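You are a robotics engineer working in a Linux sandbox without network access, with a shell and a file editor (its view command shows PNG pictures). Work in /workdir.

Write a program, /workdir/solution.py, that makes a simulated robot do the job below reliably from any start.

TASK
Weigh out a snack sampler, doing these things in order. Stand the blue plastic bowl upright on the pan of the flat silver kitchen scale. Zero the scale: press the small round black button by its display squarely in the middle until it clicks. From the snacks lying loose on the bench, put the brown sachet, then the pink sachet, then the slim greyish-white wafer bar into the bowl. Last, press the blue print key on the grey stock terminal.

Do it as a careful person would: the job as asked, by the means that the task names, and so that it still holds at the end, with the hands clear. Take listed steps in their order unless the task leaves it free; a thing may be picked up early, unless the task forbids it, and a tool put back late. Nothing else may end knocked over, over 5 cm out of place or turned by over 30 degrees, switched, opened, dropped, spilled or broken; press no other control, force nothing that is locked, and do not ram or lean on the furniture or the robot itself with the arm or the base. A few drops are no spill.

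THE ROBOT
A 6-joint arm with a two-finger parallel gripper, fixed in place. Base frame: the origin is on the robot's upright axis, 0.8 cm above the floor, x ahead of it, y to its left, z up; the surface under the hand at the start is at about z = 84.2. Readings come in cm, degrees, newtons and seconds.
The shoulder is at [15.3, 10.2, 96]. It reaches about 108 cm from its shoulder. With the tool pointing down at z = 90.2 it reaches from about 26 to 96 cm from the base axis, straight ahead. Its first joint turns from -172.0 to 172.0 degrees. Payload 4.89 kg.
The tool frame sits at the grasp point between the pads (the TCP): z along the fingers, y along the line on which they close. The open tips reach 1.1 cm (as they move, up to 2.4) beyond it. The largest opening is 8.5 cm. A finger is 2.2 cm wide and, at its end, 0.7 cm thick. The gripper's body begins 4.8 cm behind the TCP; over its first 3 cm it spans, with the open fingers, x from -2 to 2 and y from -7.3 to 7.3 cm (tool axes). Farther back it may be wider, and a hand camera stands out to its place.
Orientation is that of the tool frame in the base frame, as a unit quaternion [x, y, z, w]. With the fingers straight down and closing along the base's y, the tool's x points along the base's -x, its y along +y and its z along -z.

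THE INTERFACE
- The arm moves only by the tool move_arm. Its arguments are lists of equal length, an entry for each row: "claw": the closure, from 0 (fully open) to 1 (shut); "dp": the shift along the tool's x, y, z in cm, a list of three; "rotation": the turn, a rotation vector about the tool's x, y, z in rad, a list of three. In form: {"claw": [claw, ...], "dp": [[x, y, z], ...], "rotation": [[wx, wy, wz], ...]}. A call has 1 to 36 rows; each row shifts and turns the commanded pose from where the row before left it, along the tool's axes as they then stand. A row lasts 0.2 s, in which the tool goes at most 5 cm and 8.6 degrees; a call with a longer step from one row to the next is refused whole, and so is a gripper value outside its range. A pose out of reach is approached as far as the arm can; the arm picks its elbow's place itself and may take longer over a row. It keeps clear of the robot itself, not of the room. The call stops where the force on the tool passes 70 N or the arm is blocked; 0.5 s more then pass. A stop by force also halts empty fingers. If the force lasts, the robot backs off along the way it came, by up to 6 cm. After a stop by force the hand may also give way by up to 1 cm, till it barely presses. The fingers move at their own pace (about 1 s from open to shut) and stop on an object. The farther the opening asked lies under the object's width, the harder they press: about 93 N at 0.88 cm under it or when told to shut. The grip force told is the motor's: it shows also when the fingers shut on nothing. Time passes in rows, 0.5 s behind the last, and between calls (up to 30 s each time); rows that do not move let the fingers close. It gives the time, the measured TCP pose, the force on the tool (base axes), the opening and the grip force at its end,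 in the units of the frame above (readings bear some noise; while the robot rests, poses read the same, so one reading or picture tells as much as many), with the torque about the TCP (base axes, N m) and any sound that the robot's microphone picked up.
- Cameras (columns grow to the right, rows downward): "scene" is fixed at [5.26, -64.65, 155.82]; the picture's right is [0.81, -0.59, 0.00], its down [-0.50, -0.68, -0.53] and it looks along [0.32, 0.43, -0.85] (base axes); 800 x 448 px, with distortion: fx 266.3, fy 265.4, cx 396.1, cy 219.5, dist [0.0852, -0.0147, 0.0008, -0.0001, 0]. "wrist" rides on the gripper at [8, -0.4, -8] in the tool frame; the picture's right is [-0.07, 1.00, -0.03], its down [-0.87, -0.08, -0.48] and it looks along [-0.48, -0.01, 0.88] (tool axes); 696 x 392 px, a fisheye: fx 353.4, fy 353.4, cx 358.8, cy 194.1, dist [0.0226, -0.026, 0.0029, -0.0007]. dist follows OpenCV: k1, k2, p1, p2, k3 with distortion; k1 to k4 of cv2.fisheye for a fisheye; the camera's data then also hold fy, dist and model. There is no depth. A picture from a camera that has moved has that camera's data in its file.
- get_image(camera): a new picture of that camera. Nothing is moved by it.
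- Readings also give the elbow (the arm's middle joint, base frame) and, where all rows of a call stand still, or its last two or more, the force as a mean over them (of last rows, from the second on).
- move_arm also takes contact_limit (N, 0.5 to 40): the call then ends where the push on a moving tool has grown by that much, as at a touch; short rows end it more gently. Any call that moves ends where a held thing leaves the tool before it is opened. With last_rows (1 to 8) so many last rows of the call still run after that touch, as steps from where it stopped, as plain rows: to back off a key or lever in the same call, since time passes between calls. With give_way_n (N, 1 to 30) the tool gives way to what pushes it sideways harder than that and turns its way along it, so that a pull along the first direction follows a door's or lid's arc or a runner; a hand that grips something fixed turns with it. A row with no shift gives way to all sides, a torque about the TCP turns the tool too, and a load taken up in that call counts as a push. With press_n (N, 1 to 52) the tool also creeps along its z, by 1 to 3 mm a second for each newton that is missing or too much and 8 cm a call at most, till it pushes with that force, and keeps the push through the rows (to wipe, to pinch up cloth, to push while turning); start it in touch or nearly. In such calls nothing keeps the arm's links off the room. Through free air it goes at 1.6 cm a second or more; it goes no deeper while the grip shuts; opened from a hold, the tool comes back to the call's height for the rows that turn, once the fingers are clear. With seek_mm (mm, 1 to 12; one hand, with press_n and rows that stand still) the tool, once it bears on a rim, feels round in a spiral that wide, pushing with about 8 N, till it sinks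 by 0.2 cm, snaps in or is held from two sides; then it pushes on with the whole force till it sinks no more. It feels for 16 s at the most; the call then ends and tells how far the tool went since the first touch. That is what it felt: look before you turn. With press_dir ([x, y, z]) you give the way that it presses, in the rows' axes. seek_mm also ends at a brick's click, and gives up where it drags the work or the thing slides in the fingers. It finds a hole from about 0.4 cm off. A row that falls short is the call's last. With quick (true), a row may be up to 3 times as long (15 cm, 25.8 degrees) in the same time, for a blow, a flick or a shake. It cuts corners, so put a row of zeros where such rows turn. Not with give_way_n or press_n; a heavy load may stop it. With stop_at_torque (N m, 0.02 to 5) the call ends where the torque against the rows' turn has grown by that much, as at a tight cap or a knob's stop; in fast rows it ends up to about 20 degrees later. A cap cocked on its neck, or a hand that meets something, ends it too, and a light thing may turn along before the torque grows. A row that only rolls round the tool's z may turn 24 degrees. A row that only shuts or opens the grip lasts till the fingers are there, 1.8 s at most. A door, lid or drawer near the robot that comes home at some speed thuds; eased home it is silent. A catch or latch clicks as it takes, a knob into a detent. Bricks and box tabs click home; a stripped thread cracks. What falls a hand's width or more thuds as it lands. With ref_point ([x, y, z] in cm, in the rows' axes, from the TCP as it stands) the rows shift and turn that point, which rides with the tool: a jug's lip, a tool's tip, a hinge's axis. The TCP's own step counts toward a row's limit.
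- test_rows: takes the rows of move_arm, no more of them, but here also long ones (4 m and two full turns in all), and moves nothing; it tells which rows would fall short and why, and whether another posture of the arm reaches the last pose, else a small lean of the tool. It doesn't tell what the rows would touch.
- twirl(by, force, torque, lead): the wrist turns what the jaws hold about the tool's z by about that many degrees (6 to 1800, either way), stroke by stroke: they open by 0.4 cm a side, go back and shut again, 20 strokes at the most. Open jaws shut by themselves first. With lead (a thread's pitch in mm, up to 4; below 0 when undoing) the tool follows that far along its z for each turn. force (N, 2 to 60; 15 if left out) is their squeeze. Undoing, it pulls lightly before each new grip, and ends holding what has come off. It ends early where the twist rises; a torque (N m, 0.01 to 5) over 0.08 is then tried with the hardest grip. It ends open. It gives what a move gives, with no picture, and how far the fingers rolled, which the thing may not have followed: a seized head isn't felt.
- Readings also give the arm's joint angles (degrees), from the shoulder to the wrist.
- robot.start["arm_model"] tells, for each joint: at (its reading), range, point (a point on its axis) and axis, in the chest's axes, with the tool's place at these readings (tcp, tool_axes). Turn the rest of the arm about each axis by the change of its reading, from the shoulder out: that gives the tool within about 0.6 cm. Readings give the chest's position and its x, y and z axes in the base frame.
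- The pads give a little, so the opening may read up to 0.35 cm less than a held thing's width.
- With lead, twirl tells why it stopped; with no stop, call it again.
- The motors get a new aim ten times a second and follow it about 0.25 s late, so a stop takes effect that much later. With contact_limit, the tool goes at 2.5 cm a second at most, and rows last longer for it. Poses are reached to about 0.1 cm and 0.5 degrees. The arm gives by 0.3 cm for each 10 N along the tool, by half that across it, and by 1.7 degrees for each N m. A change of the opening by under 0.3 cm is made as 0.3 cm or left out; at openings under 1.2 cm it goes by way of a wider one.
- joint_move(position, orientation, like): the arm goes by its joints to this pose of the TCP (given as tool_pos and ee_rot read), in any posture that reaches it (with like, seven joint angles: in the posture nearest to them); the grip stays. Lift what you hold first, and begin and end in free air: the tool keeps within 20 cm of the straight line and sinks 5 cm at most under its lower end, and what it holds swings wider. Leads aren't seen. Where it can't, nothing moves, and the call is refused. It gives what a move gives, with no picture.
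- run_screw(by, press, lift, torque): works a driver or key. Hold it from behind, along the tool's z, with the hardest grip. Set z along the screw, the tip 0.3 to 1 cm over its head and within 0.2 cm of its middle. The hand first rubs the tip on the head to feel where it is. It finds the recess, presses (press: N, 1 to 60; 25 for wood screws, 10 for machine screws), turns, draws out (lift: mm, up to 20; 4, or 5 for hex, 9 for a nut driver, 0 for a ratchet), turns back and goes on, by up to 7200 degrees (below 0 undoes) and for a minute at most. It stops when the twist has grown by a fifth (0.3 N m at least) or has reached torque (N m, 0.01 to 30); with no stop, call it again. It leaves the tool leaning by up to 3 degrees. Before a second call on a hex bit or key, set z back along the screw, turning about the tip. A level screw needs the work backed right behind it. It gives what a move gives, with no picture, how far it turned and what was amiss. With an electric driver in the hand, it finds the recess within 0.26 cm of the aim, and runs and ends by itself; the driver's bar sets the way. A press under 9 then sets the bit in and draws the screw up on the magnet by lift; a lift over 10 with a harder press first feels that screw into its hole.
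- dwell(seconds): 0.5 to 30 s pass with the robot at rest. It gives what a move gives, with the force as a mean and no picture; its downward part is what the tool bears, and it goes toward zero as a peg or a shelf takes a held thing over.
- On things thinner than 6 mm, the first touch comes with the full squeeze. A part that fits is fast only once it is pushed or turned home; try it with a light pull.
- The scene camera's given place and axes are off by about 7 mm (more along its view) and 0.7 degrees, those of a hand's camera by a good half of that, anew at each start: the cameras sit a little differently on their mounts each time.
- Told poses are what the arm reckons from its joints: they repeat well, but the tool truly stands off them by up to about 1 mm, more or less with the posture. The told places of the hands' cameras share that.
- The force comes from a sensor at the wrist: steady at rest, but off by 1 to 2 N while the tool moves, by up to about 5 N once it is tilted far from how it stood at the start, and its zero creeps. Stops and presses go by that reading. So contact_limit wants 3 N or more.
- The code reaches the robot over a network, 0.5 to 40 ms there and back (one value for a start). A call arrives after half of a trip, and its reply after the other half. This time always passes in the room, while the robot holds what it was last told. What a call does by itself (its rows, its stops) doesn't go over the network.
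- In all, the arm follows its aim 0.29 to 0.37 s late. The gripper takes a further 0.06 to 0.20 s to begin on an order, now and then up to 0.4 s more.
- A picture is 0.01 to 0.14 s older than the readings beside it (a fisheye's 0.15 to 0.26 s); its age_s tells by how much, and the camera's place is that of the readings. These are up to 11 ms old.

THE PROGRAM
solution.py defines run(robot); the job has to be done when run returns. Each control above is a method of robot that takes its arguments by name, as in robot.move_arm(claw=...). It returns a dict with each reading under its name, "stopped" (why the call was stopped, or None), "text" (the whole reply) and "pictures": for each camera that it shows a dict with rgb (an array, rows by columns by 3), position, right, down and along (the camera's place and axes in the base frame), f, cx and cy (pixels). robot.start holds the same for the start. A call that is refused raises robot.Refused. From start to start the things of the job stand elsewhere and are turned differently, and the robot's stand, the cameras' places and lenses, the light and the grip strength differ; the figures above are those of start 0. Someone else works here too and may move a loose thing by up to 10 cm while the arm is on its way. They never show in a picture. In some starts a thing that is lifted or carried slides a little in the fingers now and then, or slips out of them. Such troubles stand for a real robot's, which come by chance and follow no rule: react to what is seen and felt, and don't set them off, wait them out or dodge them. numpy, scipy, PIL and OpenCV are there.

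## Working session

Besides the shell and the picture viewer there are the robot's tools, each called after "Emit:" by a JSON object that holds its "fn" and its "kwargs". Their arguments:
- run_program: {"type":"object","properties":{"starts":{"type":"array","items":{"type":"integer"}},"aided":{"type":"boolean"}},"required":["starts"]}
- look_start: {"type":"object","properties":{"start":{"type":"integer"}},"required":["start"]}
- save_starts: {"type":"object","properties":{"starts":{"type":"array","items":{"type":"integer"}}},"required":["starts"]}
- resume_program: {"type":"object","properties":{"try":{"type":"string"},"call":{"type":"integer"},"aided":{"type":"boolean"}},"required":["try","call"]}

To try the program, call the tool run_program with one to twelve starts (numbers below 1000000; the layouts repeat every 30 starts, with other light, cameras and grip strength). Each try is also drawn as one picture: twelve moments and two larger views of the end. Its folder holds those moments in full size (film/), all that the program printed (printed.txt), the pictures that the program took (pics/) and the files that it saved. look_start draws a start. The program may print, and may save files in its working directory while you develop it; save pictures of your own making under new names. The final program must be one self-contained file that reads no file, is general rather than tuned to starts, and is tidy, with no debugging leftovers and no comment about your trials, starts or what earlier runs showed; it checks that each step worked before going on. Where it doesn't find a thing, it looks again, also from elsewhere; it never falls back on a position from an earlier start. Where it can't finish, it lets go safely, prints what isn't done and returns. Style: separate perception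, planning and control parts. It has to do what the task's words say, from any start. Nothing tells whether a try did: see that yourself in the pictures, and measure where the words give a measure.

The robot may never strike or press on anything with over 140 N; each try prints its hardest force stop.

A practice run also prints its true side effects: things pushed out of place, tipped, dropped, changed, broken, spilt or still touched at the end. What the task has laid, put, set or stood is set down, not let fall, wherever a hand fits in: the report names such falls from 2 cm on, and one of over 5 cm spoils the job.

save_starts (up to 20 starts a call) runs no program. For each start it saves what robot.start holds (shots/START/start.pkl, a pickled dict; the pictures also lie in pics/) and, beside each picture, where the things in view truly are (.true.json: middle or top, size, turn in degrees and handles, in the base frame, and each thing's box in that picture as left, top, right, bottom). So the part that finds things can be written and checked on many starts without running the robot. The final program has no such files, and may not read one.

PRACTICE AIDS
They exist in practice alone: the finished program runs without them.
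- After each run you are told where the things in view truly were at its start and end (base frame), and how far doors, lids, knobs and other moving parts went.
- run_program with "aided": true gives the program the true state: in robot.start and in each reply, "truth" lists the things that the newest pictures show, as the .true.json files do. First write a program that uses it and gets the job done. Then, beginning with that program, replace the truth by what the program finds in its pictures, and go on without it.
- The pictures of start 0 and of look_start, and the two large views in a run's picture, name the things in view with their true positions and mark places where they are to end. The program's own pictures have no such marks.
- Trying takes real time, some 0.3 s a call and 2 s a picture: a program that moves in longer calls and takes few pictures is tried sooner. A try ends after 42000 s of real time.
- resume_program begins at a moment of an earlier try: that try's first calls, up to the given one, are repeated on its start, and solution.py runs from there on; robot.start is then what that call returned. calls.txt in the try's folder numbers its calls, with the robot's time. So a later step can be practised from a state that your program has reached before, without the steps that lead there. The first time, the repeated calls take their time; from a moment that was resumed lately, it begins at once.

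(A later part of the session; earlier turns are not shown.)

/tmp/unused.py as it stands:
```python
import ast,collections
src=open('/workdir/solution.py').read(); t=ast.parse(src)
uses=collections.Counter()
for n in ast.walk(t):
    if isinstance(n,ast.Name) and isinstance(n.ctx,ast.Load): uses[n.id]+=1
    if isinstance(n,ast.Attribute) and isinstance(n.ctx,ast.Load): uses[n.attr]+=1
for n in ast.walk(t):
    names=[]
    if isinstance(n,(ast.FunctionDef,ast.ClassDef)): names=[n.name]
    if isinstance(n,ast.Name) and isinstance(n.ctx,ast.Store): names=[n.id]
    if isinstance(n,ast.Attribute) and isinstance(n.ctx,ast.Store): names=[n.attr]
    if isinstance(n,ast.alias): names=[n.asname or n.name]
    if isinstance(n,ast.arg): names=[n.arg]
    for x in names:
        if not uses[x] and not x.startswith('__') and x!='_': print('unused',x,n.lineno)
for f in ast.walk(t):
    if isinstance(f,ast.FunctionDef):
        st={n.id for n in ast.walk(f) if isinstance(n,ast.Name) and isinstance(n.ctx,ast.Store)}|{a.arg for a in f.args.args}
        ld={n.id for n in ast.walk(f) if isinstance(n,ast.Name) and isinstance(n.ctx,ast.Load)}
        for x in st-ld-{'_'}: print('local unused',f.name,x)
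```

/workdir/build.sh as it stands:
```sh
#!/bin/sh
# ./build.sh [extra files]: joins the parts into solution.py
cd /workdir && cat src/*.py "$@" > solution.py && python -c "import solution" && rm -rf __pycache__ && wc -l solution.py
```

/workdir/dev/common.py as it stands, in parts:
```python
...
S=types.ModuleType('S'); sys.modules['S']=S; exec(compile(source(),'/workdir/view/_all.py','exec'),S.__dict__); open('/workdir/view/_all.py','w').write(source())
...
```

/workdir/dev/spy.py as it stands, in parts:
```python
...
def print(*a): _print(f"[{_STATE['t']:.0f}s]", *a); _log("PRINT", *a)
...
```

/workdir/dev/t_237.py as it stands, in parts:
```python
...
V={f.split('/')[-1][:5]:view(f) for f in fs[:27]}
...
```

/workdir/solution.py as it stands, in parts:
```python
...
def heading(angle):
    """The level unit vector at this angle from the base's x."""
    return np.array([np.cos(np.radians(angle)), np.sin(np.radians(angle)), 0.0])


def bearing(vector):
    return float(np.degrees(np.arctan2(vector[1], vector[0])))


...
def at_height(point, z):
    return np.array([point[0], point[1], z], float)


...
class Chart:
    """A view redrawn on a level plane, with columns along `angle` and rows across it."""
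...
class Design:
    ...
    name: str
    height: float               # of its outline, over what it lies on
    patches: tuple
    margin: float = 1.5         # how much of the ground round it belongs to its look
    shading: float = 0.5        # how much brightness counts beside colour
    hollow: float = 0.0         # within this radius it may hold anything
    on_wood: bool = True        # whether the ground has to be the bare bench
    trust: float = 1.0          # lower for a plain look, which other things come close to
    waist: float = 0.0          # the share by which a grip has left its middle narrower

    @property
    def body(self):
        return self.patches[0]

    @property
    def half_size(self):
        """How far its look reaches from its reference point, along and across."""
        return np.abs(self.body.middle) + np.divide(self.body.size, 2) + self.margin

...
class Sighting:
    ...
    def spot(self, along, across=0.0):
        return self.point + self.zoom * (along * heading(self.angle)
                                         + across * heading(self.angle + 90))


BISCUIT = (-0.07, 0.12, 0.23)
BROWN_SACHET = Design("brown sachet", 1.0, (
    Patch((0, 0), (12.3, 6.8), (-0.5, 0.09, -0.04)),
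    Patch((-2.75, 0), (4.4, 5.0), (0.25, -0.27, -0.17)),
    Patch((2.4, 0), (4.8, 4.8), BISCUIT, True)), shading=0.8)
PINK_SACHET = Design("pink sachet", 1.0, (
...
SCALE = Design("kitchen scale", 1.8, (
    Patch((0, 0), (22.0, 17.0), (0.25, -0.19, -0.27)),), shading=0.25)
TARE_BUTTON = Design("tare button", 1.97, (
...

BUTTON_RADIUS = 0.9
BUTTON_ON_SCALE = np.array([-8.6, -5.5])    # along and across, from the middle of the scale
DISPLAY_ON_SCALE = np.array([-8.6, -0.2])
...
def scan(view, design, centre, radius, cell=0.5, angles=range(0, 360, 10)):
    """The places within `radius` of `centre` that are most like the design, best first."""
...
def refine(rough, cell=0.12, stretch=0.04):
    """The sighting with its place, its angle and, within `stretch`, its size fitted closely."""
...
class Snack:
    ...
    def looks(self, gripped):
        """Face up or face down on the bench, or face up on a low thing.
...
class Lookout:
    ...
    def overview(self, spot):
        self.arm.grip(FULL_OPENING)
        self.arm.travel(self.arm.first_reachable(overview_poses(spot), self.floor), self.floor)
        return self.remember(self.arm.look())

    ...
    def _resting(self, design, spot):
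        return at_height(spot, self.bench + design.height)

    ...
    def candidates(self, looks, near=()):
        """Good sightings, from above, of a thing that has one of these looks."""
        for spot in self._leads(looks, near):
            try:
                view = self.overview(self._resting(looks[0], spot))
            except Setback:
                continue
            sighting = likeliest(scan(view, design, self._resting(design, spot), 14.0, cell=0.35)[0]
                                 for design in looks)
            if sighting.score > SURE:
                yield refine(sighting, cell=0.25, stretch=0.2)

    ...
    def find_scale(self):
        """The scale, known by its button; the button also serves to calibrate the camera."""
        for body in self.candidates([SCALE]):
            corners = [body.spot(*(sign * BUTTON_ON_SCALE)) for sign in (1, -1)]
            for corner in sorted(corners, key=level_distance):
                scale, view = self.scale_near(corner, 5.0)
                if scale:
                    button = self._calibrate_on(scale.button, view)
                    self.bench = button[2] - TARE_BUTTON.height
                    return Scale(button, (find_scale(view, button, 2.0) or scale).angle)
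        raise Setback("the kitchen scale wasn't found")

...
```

```bash
cd /workdir && python - <<'E'
import glob
def sub(a,b):
    hits=[f for f in glob.glob('src/*.py') if a in open(f).read()]
    assert len(hits)==1,(a,hits)
    s=open(hits[0]).read(); assert s.count(a)==1
    open(hits[0],'w').write(s.replace(a,b))
sub('''    waist: float = 0.0          # the share by which a grip has left its middle narrower
''','''    waist: float = 0.0          # the share by which a grip has left its middle narrower
    inset: float = 0.0          # how far short of a long thing to aim, to get all of it in view
''')
sub('''(0.25, -0.19, -0.27)),), shading=0.25)''','''(0.25, -0.19, -0.27)),), shading=0.25, inset=2.5)''')
sub('''                                         + across * heading(self.angle + 90))

''','''                                         + across * heading(self.angle + 90))

    def brightness(self):
        """The log brightness of what was sighted, against the bench."""
        chart = Chart(self.view, self.point, np.divide(self.design.body.size, 2), 0.5, self.angle)
        return np.median(chart.tone[chart.seen, 0])

''')
sub('''BUTTON_RADIUS = 0.9
''','''DARKEST_SILVER = -0.25                      # a grey slab darker than this isn't the scale
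BUTTON_RADIUS = 0.9
''')
sub('''            try:
                view = self.overview(self._resting(looks[0], spot))
''','''            aim = spot - looks[0].inset * heading(bearing(spot))
            try:
                view = self.overview(self._resting(looks[0], aim))
''')
sub('''        for body in self.candidates([SCALE]):
''','''        for body in self.candidates([SCALE]):
            if body.brightness() < DARKEST_SILVER:
                continue
''')
E
./build.sh && md5sum solution.py && diff runs/056_start237/solution.py solution.py; python /tmp/unused.py; awk 'length>100' solution.py | wc -l
cd dev && python - <<'E'
from t_237 import *
for k,p in (('011_w',(78,-55)),('099_w',(41,-36))):
    x=S.refine(S.scan(V[k],S.SCALE,S.at_height(p,87.5),14.,cell=.35)[0],cell=.25,stretch=.2); print(k,x.score,x.brightness())
E
```

```text
1451 solution.py
95a432645a12472821adebe47514c1d7  solution.py
217a218
>     inset: float = 0.0          # how far short of a long thing to aim, to get all of it in view
266a268,272
>     def brightness(self):
>         """The log brightness of what was sighted, against the bench."""
>         chart = Chart(self.view, self.point, np.divide(self.design.body.size, 2), 0.5, self.angle)
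>         return np.median(chart.tone[chart.seen, 0])
> 
290c296
<     Patch((0, 0), (22.0, 17.0), (0.25, -0.19, -0.27)),), shading=0.25)
---
>     Patch((0, 0), (22.0, 17.0), (0.25, -0.19, -0.27)),), shading=0.25, inset=2.5)
298a305
> DARKEST_SILVER = -0.25                      # a grey slab darker than this isn't the scale
1091a1099
>             aim = spot - looks[0].inset * heading(bearing(spot))
1093c1101
<                 view = self.overview(self._resting(looks[0], spot))
---
>                 view = self.overview(self._resting(looks[0], aim))
1132a1141,1142
>             if body.brightness() < DARKEST_SILVER:
>                 continue
unused run 1445
0
011_w 0.6265109181404114 -0.6131738
099_w 0.6130990386009216 0.35503528
```

Emit:
{"fn": "run_program", "kwargs": {"starts": [237,227,214,147]}}

```text
start 237: the program ran to its end; ended at 274 s after 197 calls; force stops 0; side effects: none; picture: runs/058_start237/film.png
truly, at the start (base frame, cm): plastic bowl middle [56.5, -10.5, 87.3], turned 42.0 degrees; kitchen scale pan top [42.5, -37.1, 86.0], turned -134.0 degrees; kitchen scale tare button middle [31.2, -33.8, 86.1], slid to -0.0 (shut 0.0, open 0.2); cocoa biscuit sachet middle [14.4, -51.4, 85.1], turned -34.0 degrees; sugar cracker sachet middle [79.0, 18.5, 85.1], turned 85.0 degrees; coconut wafer bar middle [71.5, -0.6, 85.1], turned 37.0 degrees; print key middle [79.6, -41.8, 88.5], slid to -0.0 (shut 0.0, open 0.3); kitchen scale middle [41.2, -35.9, 85.1], turned -134.0 degrees; scanner trigger middle [49.8, -61.4, 87.5], slid to -0.0 (shut 0.0, open 0.4); barcode scanner middle [48.8, -59.7, 87.5], turned -172.0 degrees; checked cloth middle [68.4, -32.9, 86.3], its own corners [[75.0, -41.2, 84.5], [63.3, -41.7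, 84.6], [59.1, -24.0, 84.5], [79.9, -33.6, 88.6]], 36% lying open; chocolate wafer box middle [32.5, -68.6, 85.8], turned 174.0 degrees
truly, at the end (base frame, cm): plastic bowl middle [42.4, -36.9, 89.1], turned 42.0 degrees; kitchen scale pan top [42.5, -37.1, 86.0], turned -134.0 degrees; kitchen scale tare button middle [31.2, -33.8, 86.1], slid to -0.0 (shut 0.0, open 0.2); cocoa biscuit sachet middle [42.4, -37.0, 88.2]; sugar cracker sachet middle [42.4, -36.8, 89.5]; coconut wafer bar middle [42.4, -36.8, 91.1]; print key middle [79.6, -41.8, 88.5], slid to -0.0 (shut 0.0, open 0.3); save key middle [82.7, -38.2, 88.5], slid to -0.0 (shut 0.0, open 0.3); plus key middle [84.1, -42.7, 88.5], slid to -0.0 (shut 0.0, open 0.3); minus key middle [87.4, -38.9, 88.5], slid to -0.0 (shut 0.0, open 0.3); clear key middle [85.8, -34.5, 88.5], slid to -0.0 (shut 0.0, open 0.3); terminal mode slider middle [87.6, -46.5, 89.0], slid to 0.0 (shut 0.0, open 1.6); stock terminal middle [86.8, -45.7, 90.0], turned -131.0 degrees; terminal power switch middle [92.0, -41.3, 89.0], slid to 1.6 (shut 0.0, open 1.6); checked cloth middle [68.4, -32.9, 86.3], its own corners [[75.0, -41.2, 84.5], [63.3, -41.7, 84.6], [59.1, -24.0, 84.5], [79.9, -33.6, 88.6]], 36% lying open; printer lid middle [101.6, -36.9, 93.9], turned to -0.0 degrees (shut 0.0, open 105.0)
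truly, parts that move: kitchen scale tare button slides from 0 (shut) to 2 (open) mm: -0 at the start, -0 to 1.3 on the way, -0 at the end; print key slides from 0 (shut) to 3 (open) mm: -0 at the start, -0 to 3 on the way, -0 at the end; scanner trigger slides from 0 (shut) to 4 (open) mm: -0 at the start, -0 to -0 on the way, -0 at the end; save key slides from 0 (shut) to 3 (open) mm: -0 at the start, -0 to -0 on the way, -0 at the end; plus key slides from 0 (shut) to 3 (open) mm: -0 at the start, -0 to -0 on the way, -0 at the end; terminal mode slider slides from 0 (shut) to 16 (open) mm: 0 at the start, 0 to 0 on the way, 0 at the end; minus key slides from 0 (shut) to 3 (open) mm: -0 at the start, -0 to -0 on the way, -0 at the end; clear key slides from 0 (shut) to 3 (open) mm: -0 at the start, -0 to -0 on the way, -0 at the end
All steps are done.

start 227: the program ran to its end; ended at 267 s after 206 calls; force stops 0; side effects: none; picture: runs/058_start227/film.png
truly, at the start (base frame, cm): plastic bowl middle [51.1, -12.8, 88.5], turned 120.0 degrees; kitchen scale pan top [41.1, -32.8, 87.2], turned -127.0 degrees; kitchen scale tare button middle [29.5, -30.9, 87.3], slid to -0.0 (shut 0.0, open 0.2); cocoa biscuit sachet middle [23.9, -56.9, 86.3], turned -59.0 degrees; sugar cracker sachet middle [74.4, 19.5, 86.3], turned -53.0 degrees; coconut wafer bar middle [56.5, 8.0, 86.3], turned -41.0 degrees; print key middle [79.3, -37.5, 89.7], slid to -0.0 (shut 0.0, open 0.3); checked cloth middle [67.9, -28.8, 87.4], its own corners [[74.6, -37.0, 85.7], [63.0, -37.8, 85.8], [58.3, -20.3, 85.7], [79.3, -29.3, 89.8]], 36% lying open; kitchen scale middle [39.6, -31.7, 86.3], turned -127.0 degrees; save key middle [82.3, -33.8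, 89.7], slid to -0.0 (shut 0.0, open 0.3); vanilla wafer box middle [84.3, -6.5, 87.0], turned -143.0 degrees; clear key middle [85.3, -30.1, 89.7], slid to -0.0 (shut 0.0, open 0.3)
truly, at the end (base frame, cm): plastic bowl middle [41.5, -33.0, 90.3], turned 123.0 degrees; kitchen scale pan top [41.1, -32.8, 87.2], turned -127.0 degrees; kitchen scale tare button middle [29.5, -30.9, 87.3], slid to -0.0 (shut 0.0, open 0.2); cocoa biscuit sachet middle [41.4, -33.0, 89.3]; sugar cracker sachet middle [41.4, -33.4, 90.7]; coconut wafer bar middle [41.4, -32.9, 92.2]; print key middle [79.3, -37.5, 89.7], slid to -0.0 (shut 0.0, open 0.3); plus key middle [83.8, -38.3, 89.7], slid to -0.0 (shut 0.0, open 0.3); save key middle [82.3, -33.8, 89.7], slid to -0.0 (shut 0.0, open 0.3); minus key middle [87.0, -34.4, 89.7], slid to -0.0 (shut 0.0, open 0.3); terminal mode slider middle [87.4, -42.0, 90.2], slid to 0.0 (shut 0.0, open 1.6); clear key middle [85.3, -30.1, 89.7], slid to -0.0 (shut 0.0, open 0.3); stock terminal middle [86.6, -41.2, 91.2], turned -129.0 degrees; terminal power switch middle [91.7, -36.7, 90.2], slid to 1.6 (shut 0.0, open 1.6); checked cloth middle [67.9, -28.8, 87.4], its own corners [[74.6, -37.0, 85.7], [63.0, -37.8, 85.8], [58.3, -20.3, 85.7], [79.3, -29.3, 89.8]], 36% lying open; printer lid middle [101.1, -32.0, 95.0], turned to -0.0 degrees (shut 0.0, open 105.0)
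truly, parts that move: kitchen scale tare button slides from 0 (shut) to 2 (open) mm: -0 at the start, -0 to 0.7 on the way, -0 at the end; print key slides from 0 (shut) to 3 (open) mm: -0 at the start, -0 to 1.8 on the way, -0 at the end; save key slides from 0 (shut) to 3 (open) mm: -0 at the start, -0 to -0 on the way, -0 at the end; clear key slides from 0 (shut) to 3 (open) mm: -0 at the start, -0 to -0 on the way, -0 at the end; scanner trigger slides from 0 (shut) to 4 (open) mm: -0 at the start, -0 to -0 on the way, -0 at the end; plus key slides from 0 (shut) to 3 (open) mm: -0 at the start, -0 to -0 on the way, -0 at the end; minus key slides from 0 (shut) to 3 (open) mm: -0 at the start, -0 to -0 on the way, -0 at the end; terminal mode slider slides from 0 (shut) to 16 (open) mm: 0 at the start, 0 to 0 on the way, 0 at the end
All steps are done.

start 214: the program ran to its end; ended at 309 s after 247 calls; force stops 0; side effects: none; picture: runs/058_start214/film.png
truly, at the start (base frame, cm): plastic bowl middle [54.4, -5.9, 87.5], turned -73.0 degrees; kitchen scale pan top [38.7, -37.5, 86.3], turned -137.0 degrees; kitchen scale tare button middle [27.5, -33.7, 86.4], slid to -0.0 (shut 0.0, open 0.2); cocoa biscuit sachet middle [7.9, -59.6, 85.3], turned -113.0 degrees; sugar cracker sachet middle [85.3, 11.1, 85.3], turned 166.0 degrees; coconut wafer bar middle [67.9, 6.9, 85.4], turned -42.0 degrees; print key middle [75.3, -45.5, 88.8], slid to -0.0 (shut 0.0, open 0.3); checked cloth middle [64.9, -35.5, 86.5], its own corners [[70.7, -44.4, 84.8], [59.1, -43.8, 84.8], [56.5, -25.9, 84.8], [76.3, -37.2, 88.9]], 36% lying open; kitchen scale middle [37.4, -36.2, 85.4], turned -137.0 degrees
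truly, at the end (base frame, cm): plastic bowl middle [38.5, -37.2, 89.3], turned -76.0 degrees; cocoa biscuit sachet middle [38.3, -37.0, 88.4]; sugar cracker sachet middle [38.4, -37.1, 89.7]; coconut wafer bar middle [38.5, -37.1, 91.4]; print key middle [75.3, -45.5, 88.8], slid to -0.0 (shut 0.0, open 0.3); plus key middle [79.7, -46.7, 88.8], slid to -0.0 (shut 0.0, open 0.3); save key middle [78.7, -42.1, 88.8], slid to -0.0 (shut 0.0, open 0.3); minus key middle [83.3, -43.2, 88.8], slid to -0.0 (shut 0.0, open 0.3); terminal mode slider middle [82.8, -50.9, 89.2], slid to 0.0 (shut 0.0, open 1.6); clear key middle [82.1, -38.8, 88.8], slid to -0.0 (shut 0.0, open 0.3); stock terminal middle [82.1, -49.9, 90.2], turned -136.0 degrees; terminal power switch middle [87.7, -46.0, 89.2], slid to 1.6 (shut 0.0, open 1.6); checked cloth middle [64.9, -35.5, 86.5], its own corners [[70.7, -44.4, 84.8], [59.1, -43.8, 84.8], [56.5, -25.9, 84.8], [76.3, -37.2, 88.9]], 36% lying open; printer lid middle [97.6, -42.5, 94.1], turned to -0.0 degrees (shut 0.0, open 105.0); stock terminal plug middle [93.5, -63.7, 101.5], turned -136.0 degrees; stock terminal cord middle [88.6, -64.2, 88.1]
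truly, parts that move: kitchen scale tare button slides from 0 (shut) to 2 (open) mm: -0 at the start, -0 to 0.8 on the way, -0 at the end; print key slides from 0 (shut) to 3 (open) mm: -0 at the start, -0 to 3 on the way, -0 at the end; scanner trigger slides from 0 (shut) to 4 (open) mm: -0 at the start, -0 to -0 on the way, -0 at the end; save key slides from 0 (shut) to 3 (open) mm: -0 at the start, -0 to -0 on the way, -0 at the end; plus key slides from 0 (shut) to 3 (open) mm: -0 at the start, -0 to -0 on the way, -0 at the end; minus key slides from 0 (shut) to 3 (open) mm: -0 at the start, -0 to -0 on the way, -0 at the end; clear key slides from 0 (shut) to 3 (open) mm: -0 at the start, -0 to -0 on the way, -0 at the end; terminal mode slider slides from 0 (shut) to 16 (open) mm: 0 at the start, 0 to 0 on the way, 0 at the end
Setback while trying to put the pink sachet into the bowl: the pink sachet isn't where it was seen
All steps are done.

start 147: the program ran to its end; ended at 274 s after 205 calls; force stops 0; side effects: none; picture: runs/058_start147/film.png
truly, at the start (base frame, cm): plastic bowl middle [56.5, -10.5, 87.3], turned 42.0 degrees; kitchen scale pan top [42.5, -37.1, 86.0], turned -134.0 degrees; kitchen scale tare button middle [31.2, -33.8, 86.1], slid to -0.0 (shut 0.0, open 0.2); cocoa biscuit sachet middle [14.4, -51.4, 85.1], turned -34.0 degrees; sugar cracker sachet middle [79.0, 18.5, 85.1], turned 85.0 degrees; coconut wafer bar middle [71.5, -0.6, 85.1], turned 37.0 degrees; print key middle [79.6, -41.9, 88.5], slid to -0.0 (shut 0.0, open 0.3); checked cloth middle [68.4, -32.9, 86.3], its own corners [[75.0, -41.2, 84.5], [63.3, -41.7, 84.6], [59.1, -24.0, 84.5], [79.8, -33.6, 88.6]], 36% lying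 open; kitchen scale middle [41.2, -35.9, 85.1], turned -134.0 degrees; vanilla wafer box middle [81.9, -13.6, 85.8], turned -88.0 degrees
truly, at the end (base frame, cm): plastic bowl middle [42.4, -37.0, 89.1], turned 42.0 degrees; kitchen scale pan top [42.5, -37.1, 86.0], turned -134.0 degrees; cocoa biscuit sachet middle [42.4, -37.0, 88.2]; sugar cracker sachet middle [42.4, -36.9, 89.5]; coconut wafer bar middle [42.4, -36.9, 91.0]; print key middle [79.6, -41.9, 88.5], slid to -0.0 (shut 0.0, open 0.3); save key middle [82.7, -38.2, 88.5], slid to -0.0 (shut 0.0, open 0.3); plus key middle [84.1, -42.7, 88.5], slid to -0.0 (shut 0.0, open 0.3); minus key middle [87.4, -38.9, 88.5], slid to -0.0 (shut 0.0, open 0.3); clear key middle [85.8, -34.6, 88.5], slid to -0.0 (shut 0.0, open 0.3); terminal mode slider middle [87.5, -46.6, 89.0], slid to 0.0 (shut 0.0, open 1.6); stock terminal middle [86.8, -45.7, 90.0], turned -131.0 degrees; terminal power switch middle [92.0, -41.3, 89.0], slid to 1.6 (shut 0.0, open 1.6); checked cloth middle [68.4, -32.9, 86.3], its own corners [[75.0, -41.2, 84.5], [63.3, -41.7, 84.6], [59.1, -24.0, 84.5], [79.8, -33.6, 88.6]], 36% lying open; printer lid middle [101.6, -36.9, 93.9], turned to -0.0 degrees (shut 0.0, open 105.0); stock terminal cord middle [94.5, -59.3, 87.9]
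truly, parts that move: kitchen scale tare button slides from 0 (shut) to 2 (open) mm: -0 at the start, -0 to 1.7 on the way, -0 at the end; print key slides from 0 (shut) to 3 (open) mm: -0 at the start, -0 to 2.8 on the way, -0 at the end; save key slides from 0 (shut) to 3 (open) mm: -0 at the start, -0 to -0 on the way, -0 at the end; clear key slides from 0 (shut) to 3 (open) mm: -0 at the start, -0 to -0 on the way, -0 at the end; plus key slides from 0 (shut) to 3 (open) mm: -0 at the start, -0 to -0 on the way, -0 at the end; minus key slides from 0 (shut) to 3 (open) mm: -0 at the start, -0 to -0 on the way, -0 at the end; terminal mode slider slides from 0 (shut) to 16 (open) mm: 0 at the start, 0 to 0 on the way, 0 at the end; terminal power switch slides from 0 (shut) to 16 (open) mm: 16 at the start, 16 to 16 on the way, 16 at the end
All steps are done.
```

```bash
cd /workdir && wc -l runs/0{49,50,58}_start214/calls.txt runs/05{1,8}_start227/calls.txt; for r in 049 058; do ls runs/${r}_start214/pics/*.png | sed 's/.*\///; s/_\(.\).*/\1/' | tr '\n' ' '; echo; done
```

```text
  310 runs/049_start214/calls.txt
  421 runs/050_start214/calls.txt
  247 runs/058_start214/calls.txt
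  213 runs/051_start227/calls.txt
  206 runs/058_start227/calls.txt
 1397 total
000s 000w 001s 003w 006w 012w 017w 021w 026w 030w 035w 040w 041s 045w 053w 058w 078w 082w 088w 093w 098w 102w 107w 112w 113s 118w 122w 127w 131w 136w 140w 145w 149w 153w 156w 160w 163w 167w 170w 173w 178w 181w 186w 204w 208w 212w 215w 228w 231w 236w 240w 248w 252w 255w 264w 269w 273w 281w 285w 288w 297w 302w 306w 314w 319w 322w 331w 335w 339w 
000s 000w 001s 003w 006w 011w 016w 020w 025w 030w 034w 035s 042w 047w 051w 056w 060w 064w 067w 071w 075w 078w 082w 085w 090w 093w 098w 119w 122w 126w 130w 143w 146w 151w 155w 163w 168w 171w 180w 185w 189w 195w 199w 207w 211w 215w 229w 233w 238w 246w 251w 254w 263w 267w 271w 
```

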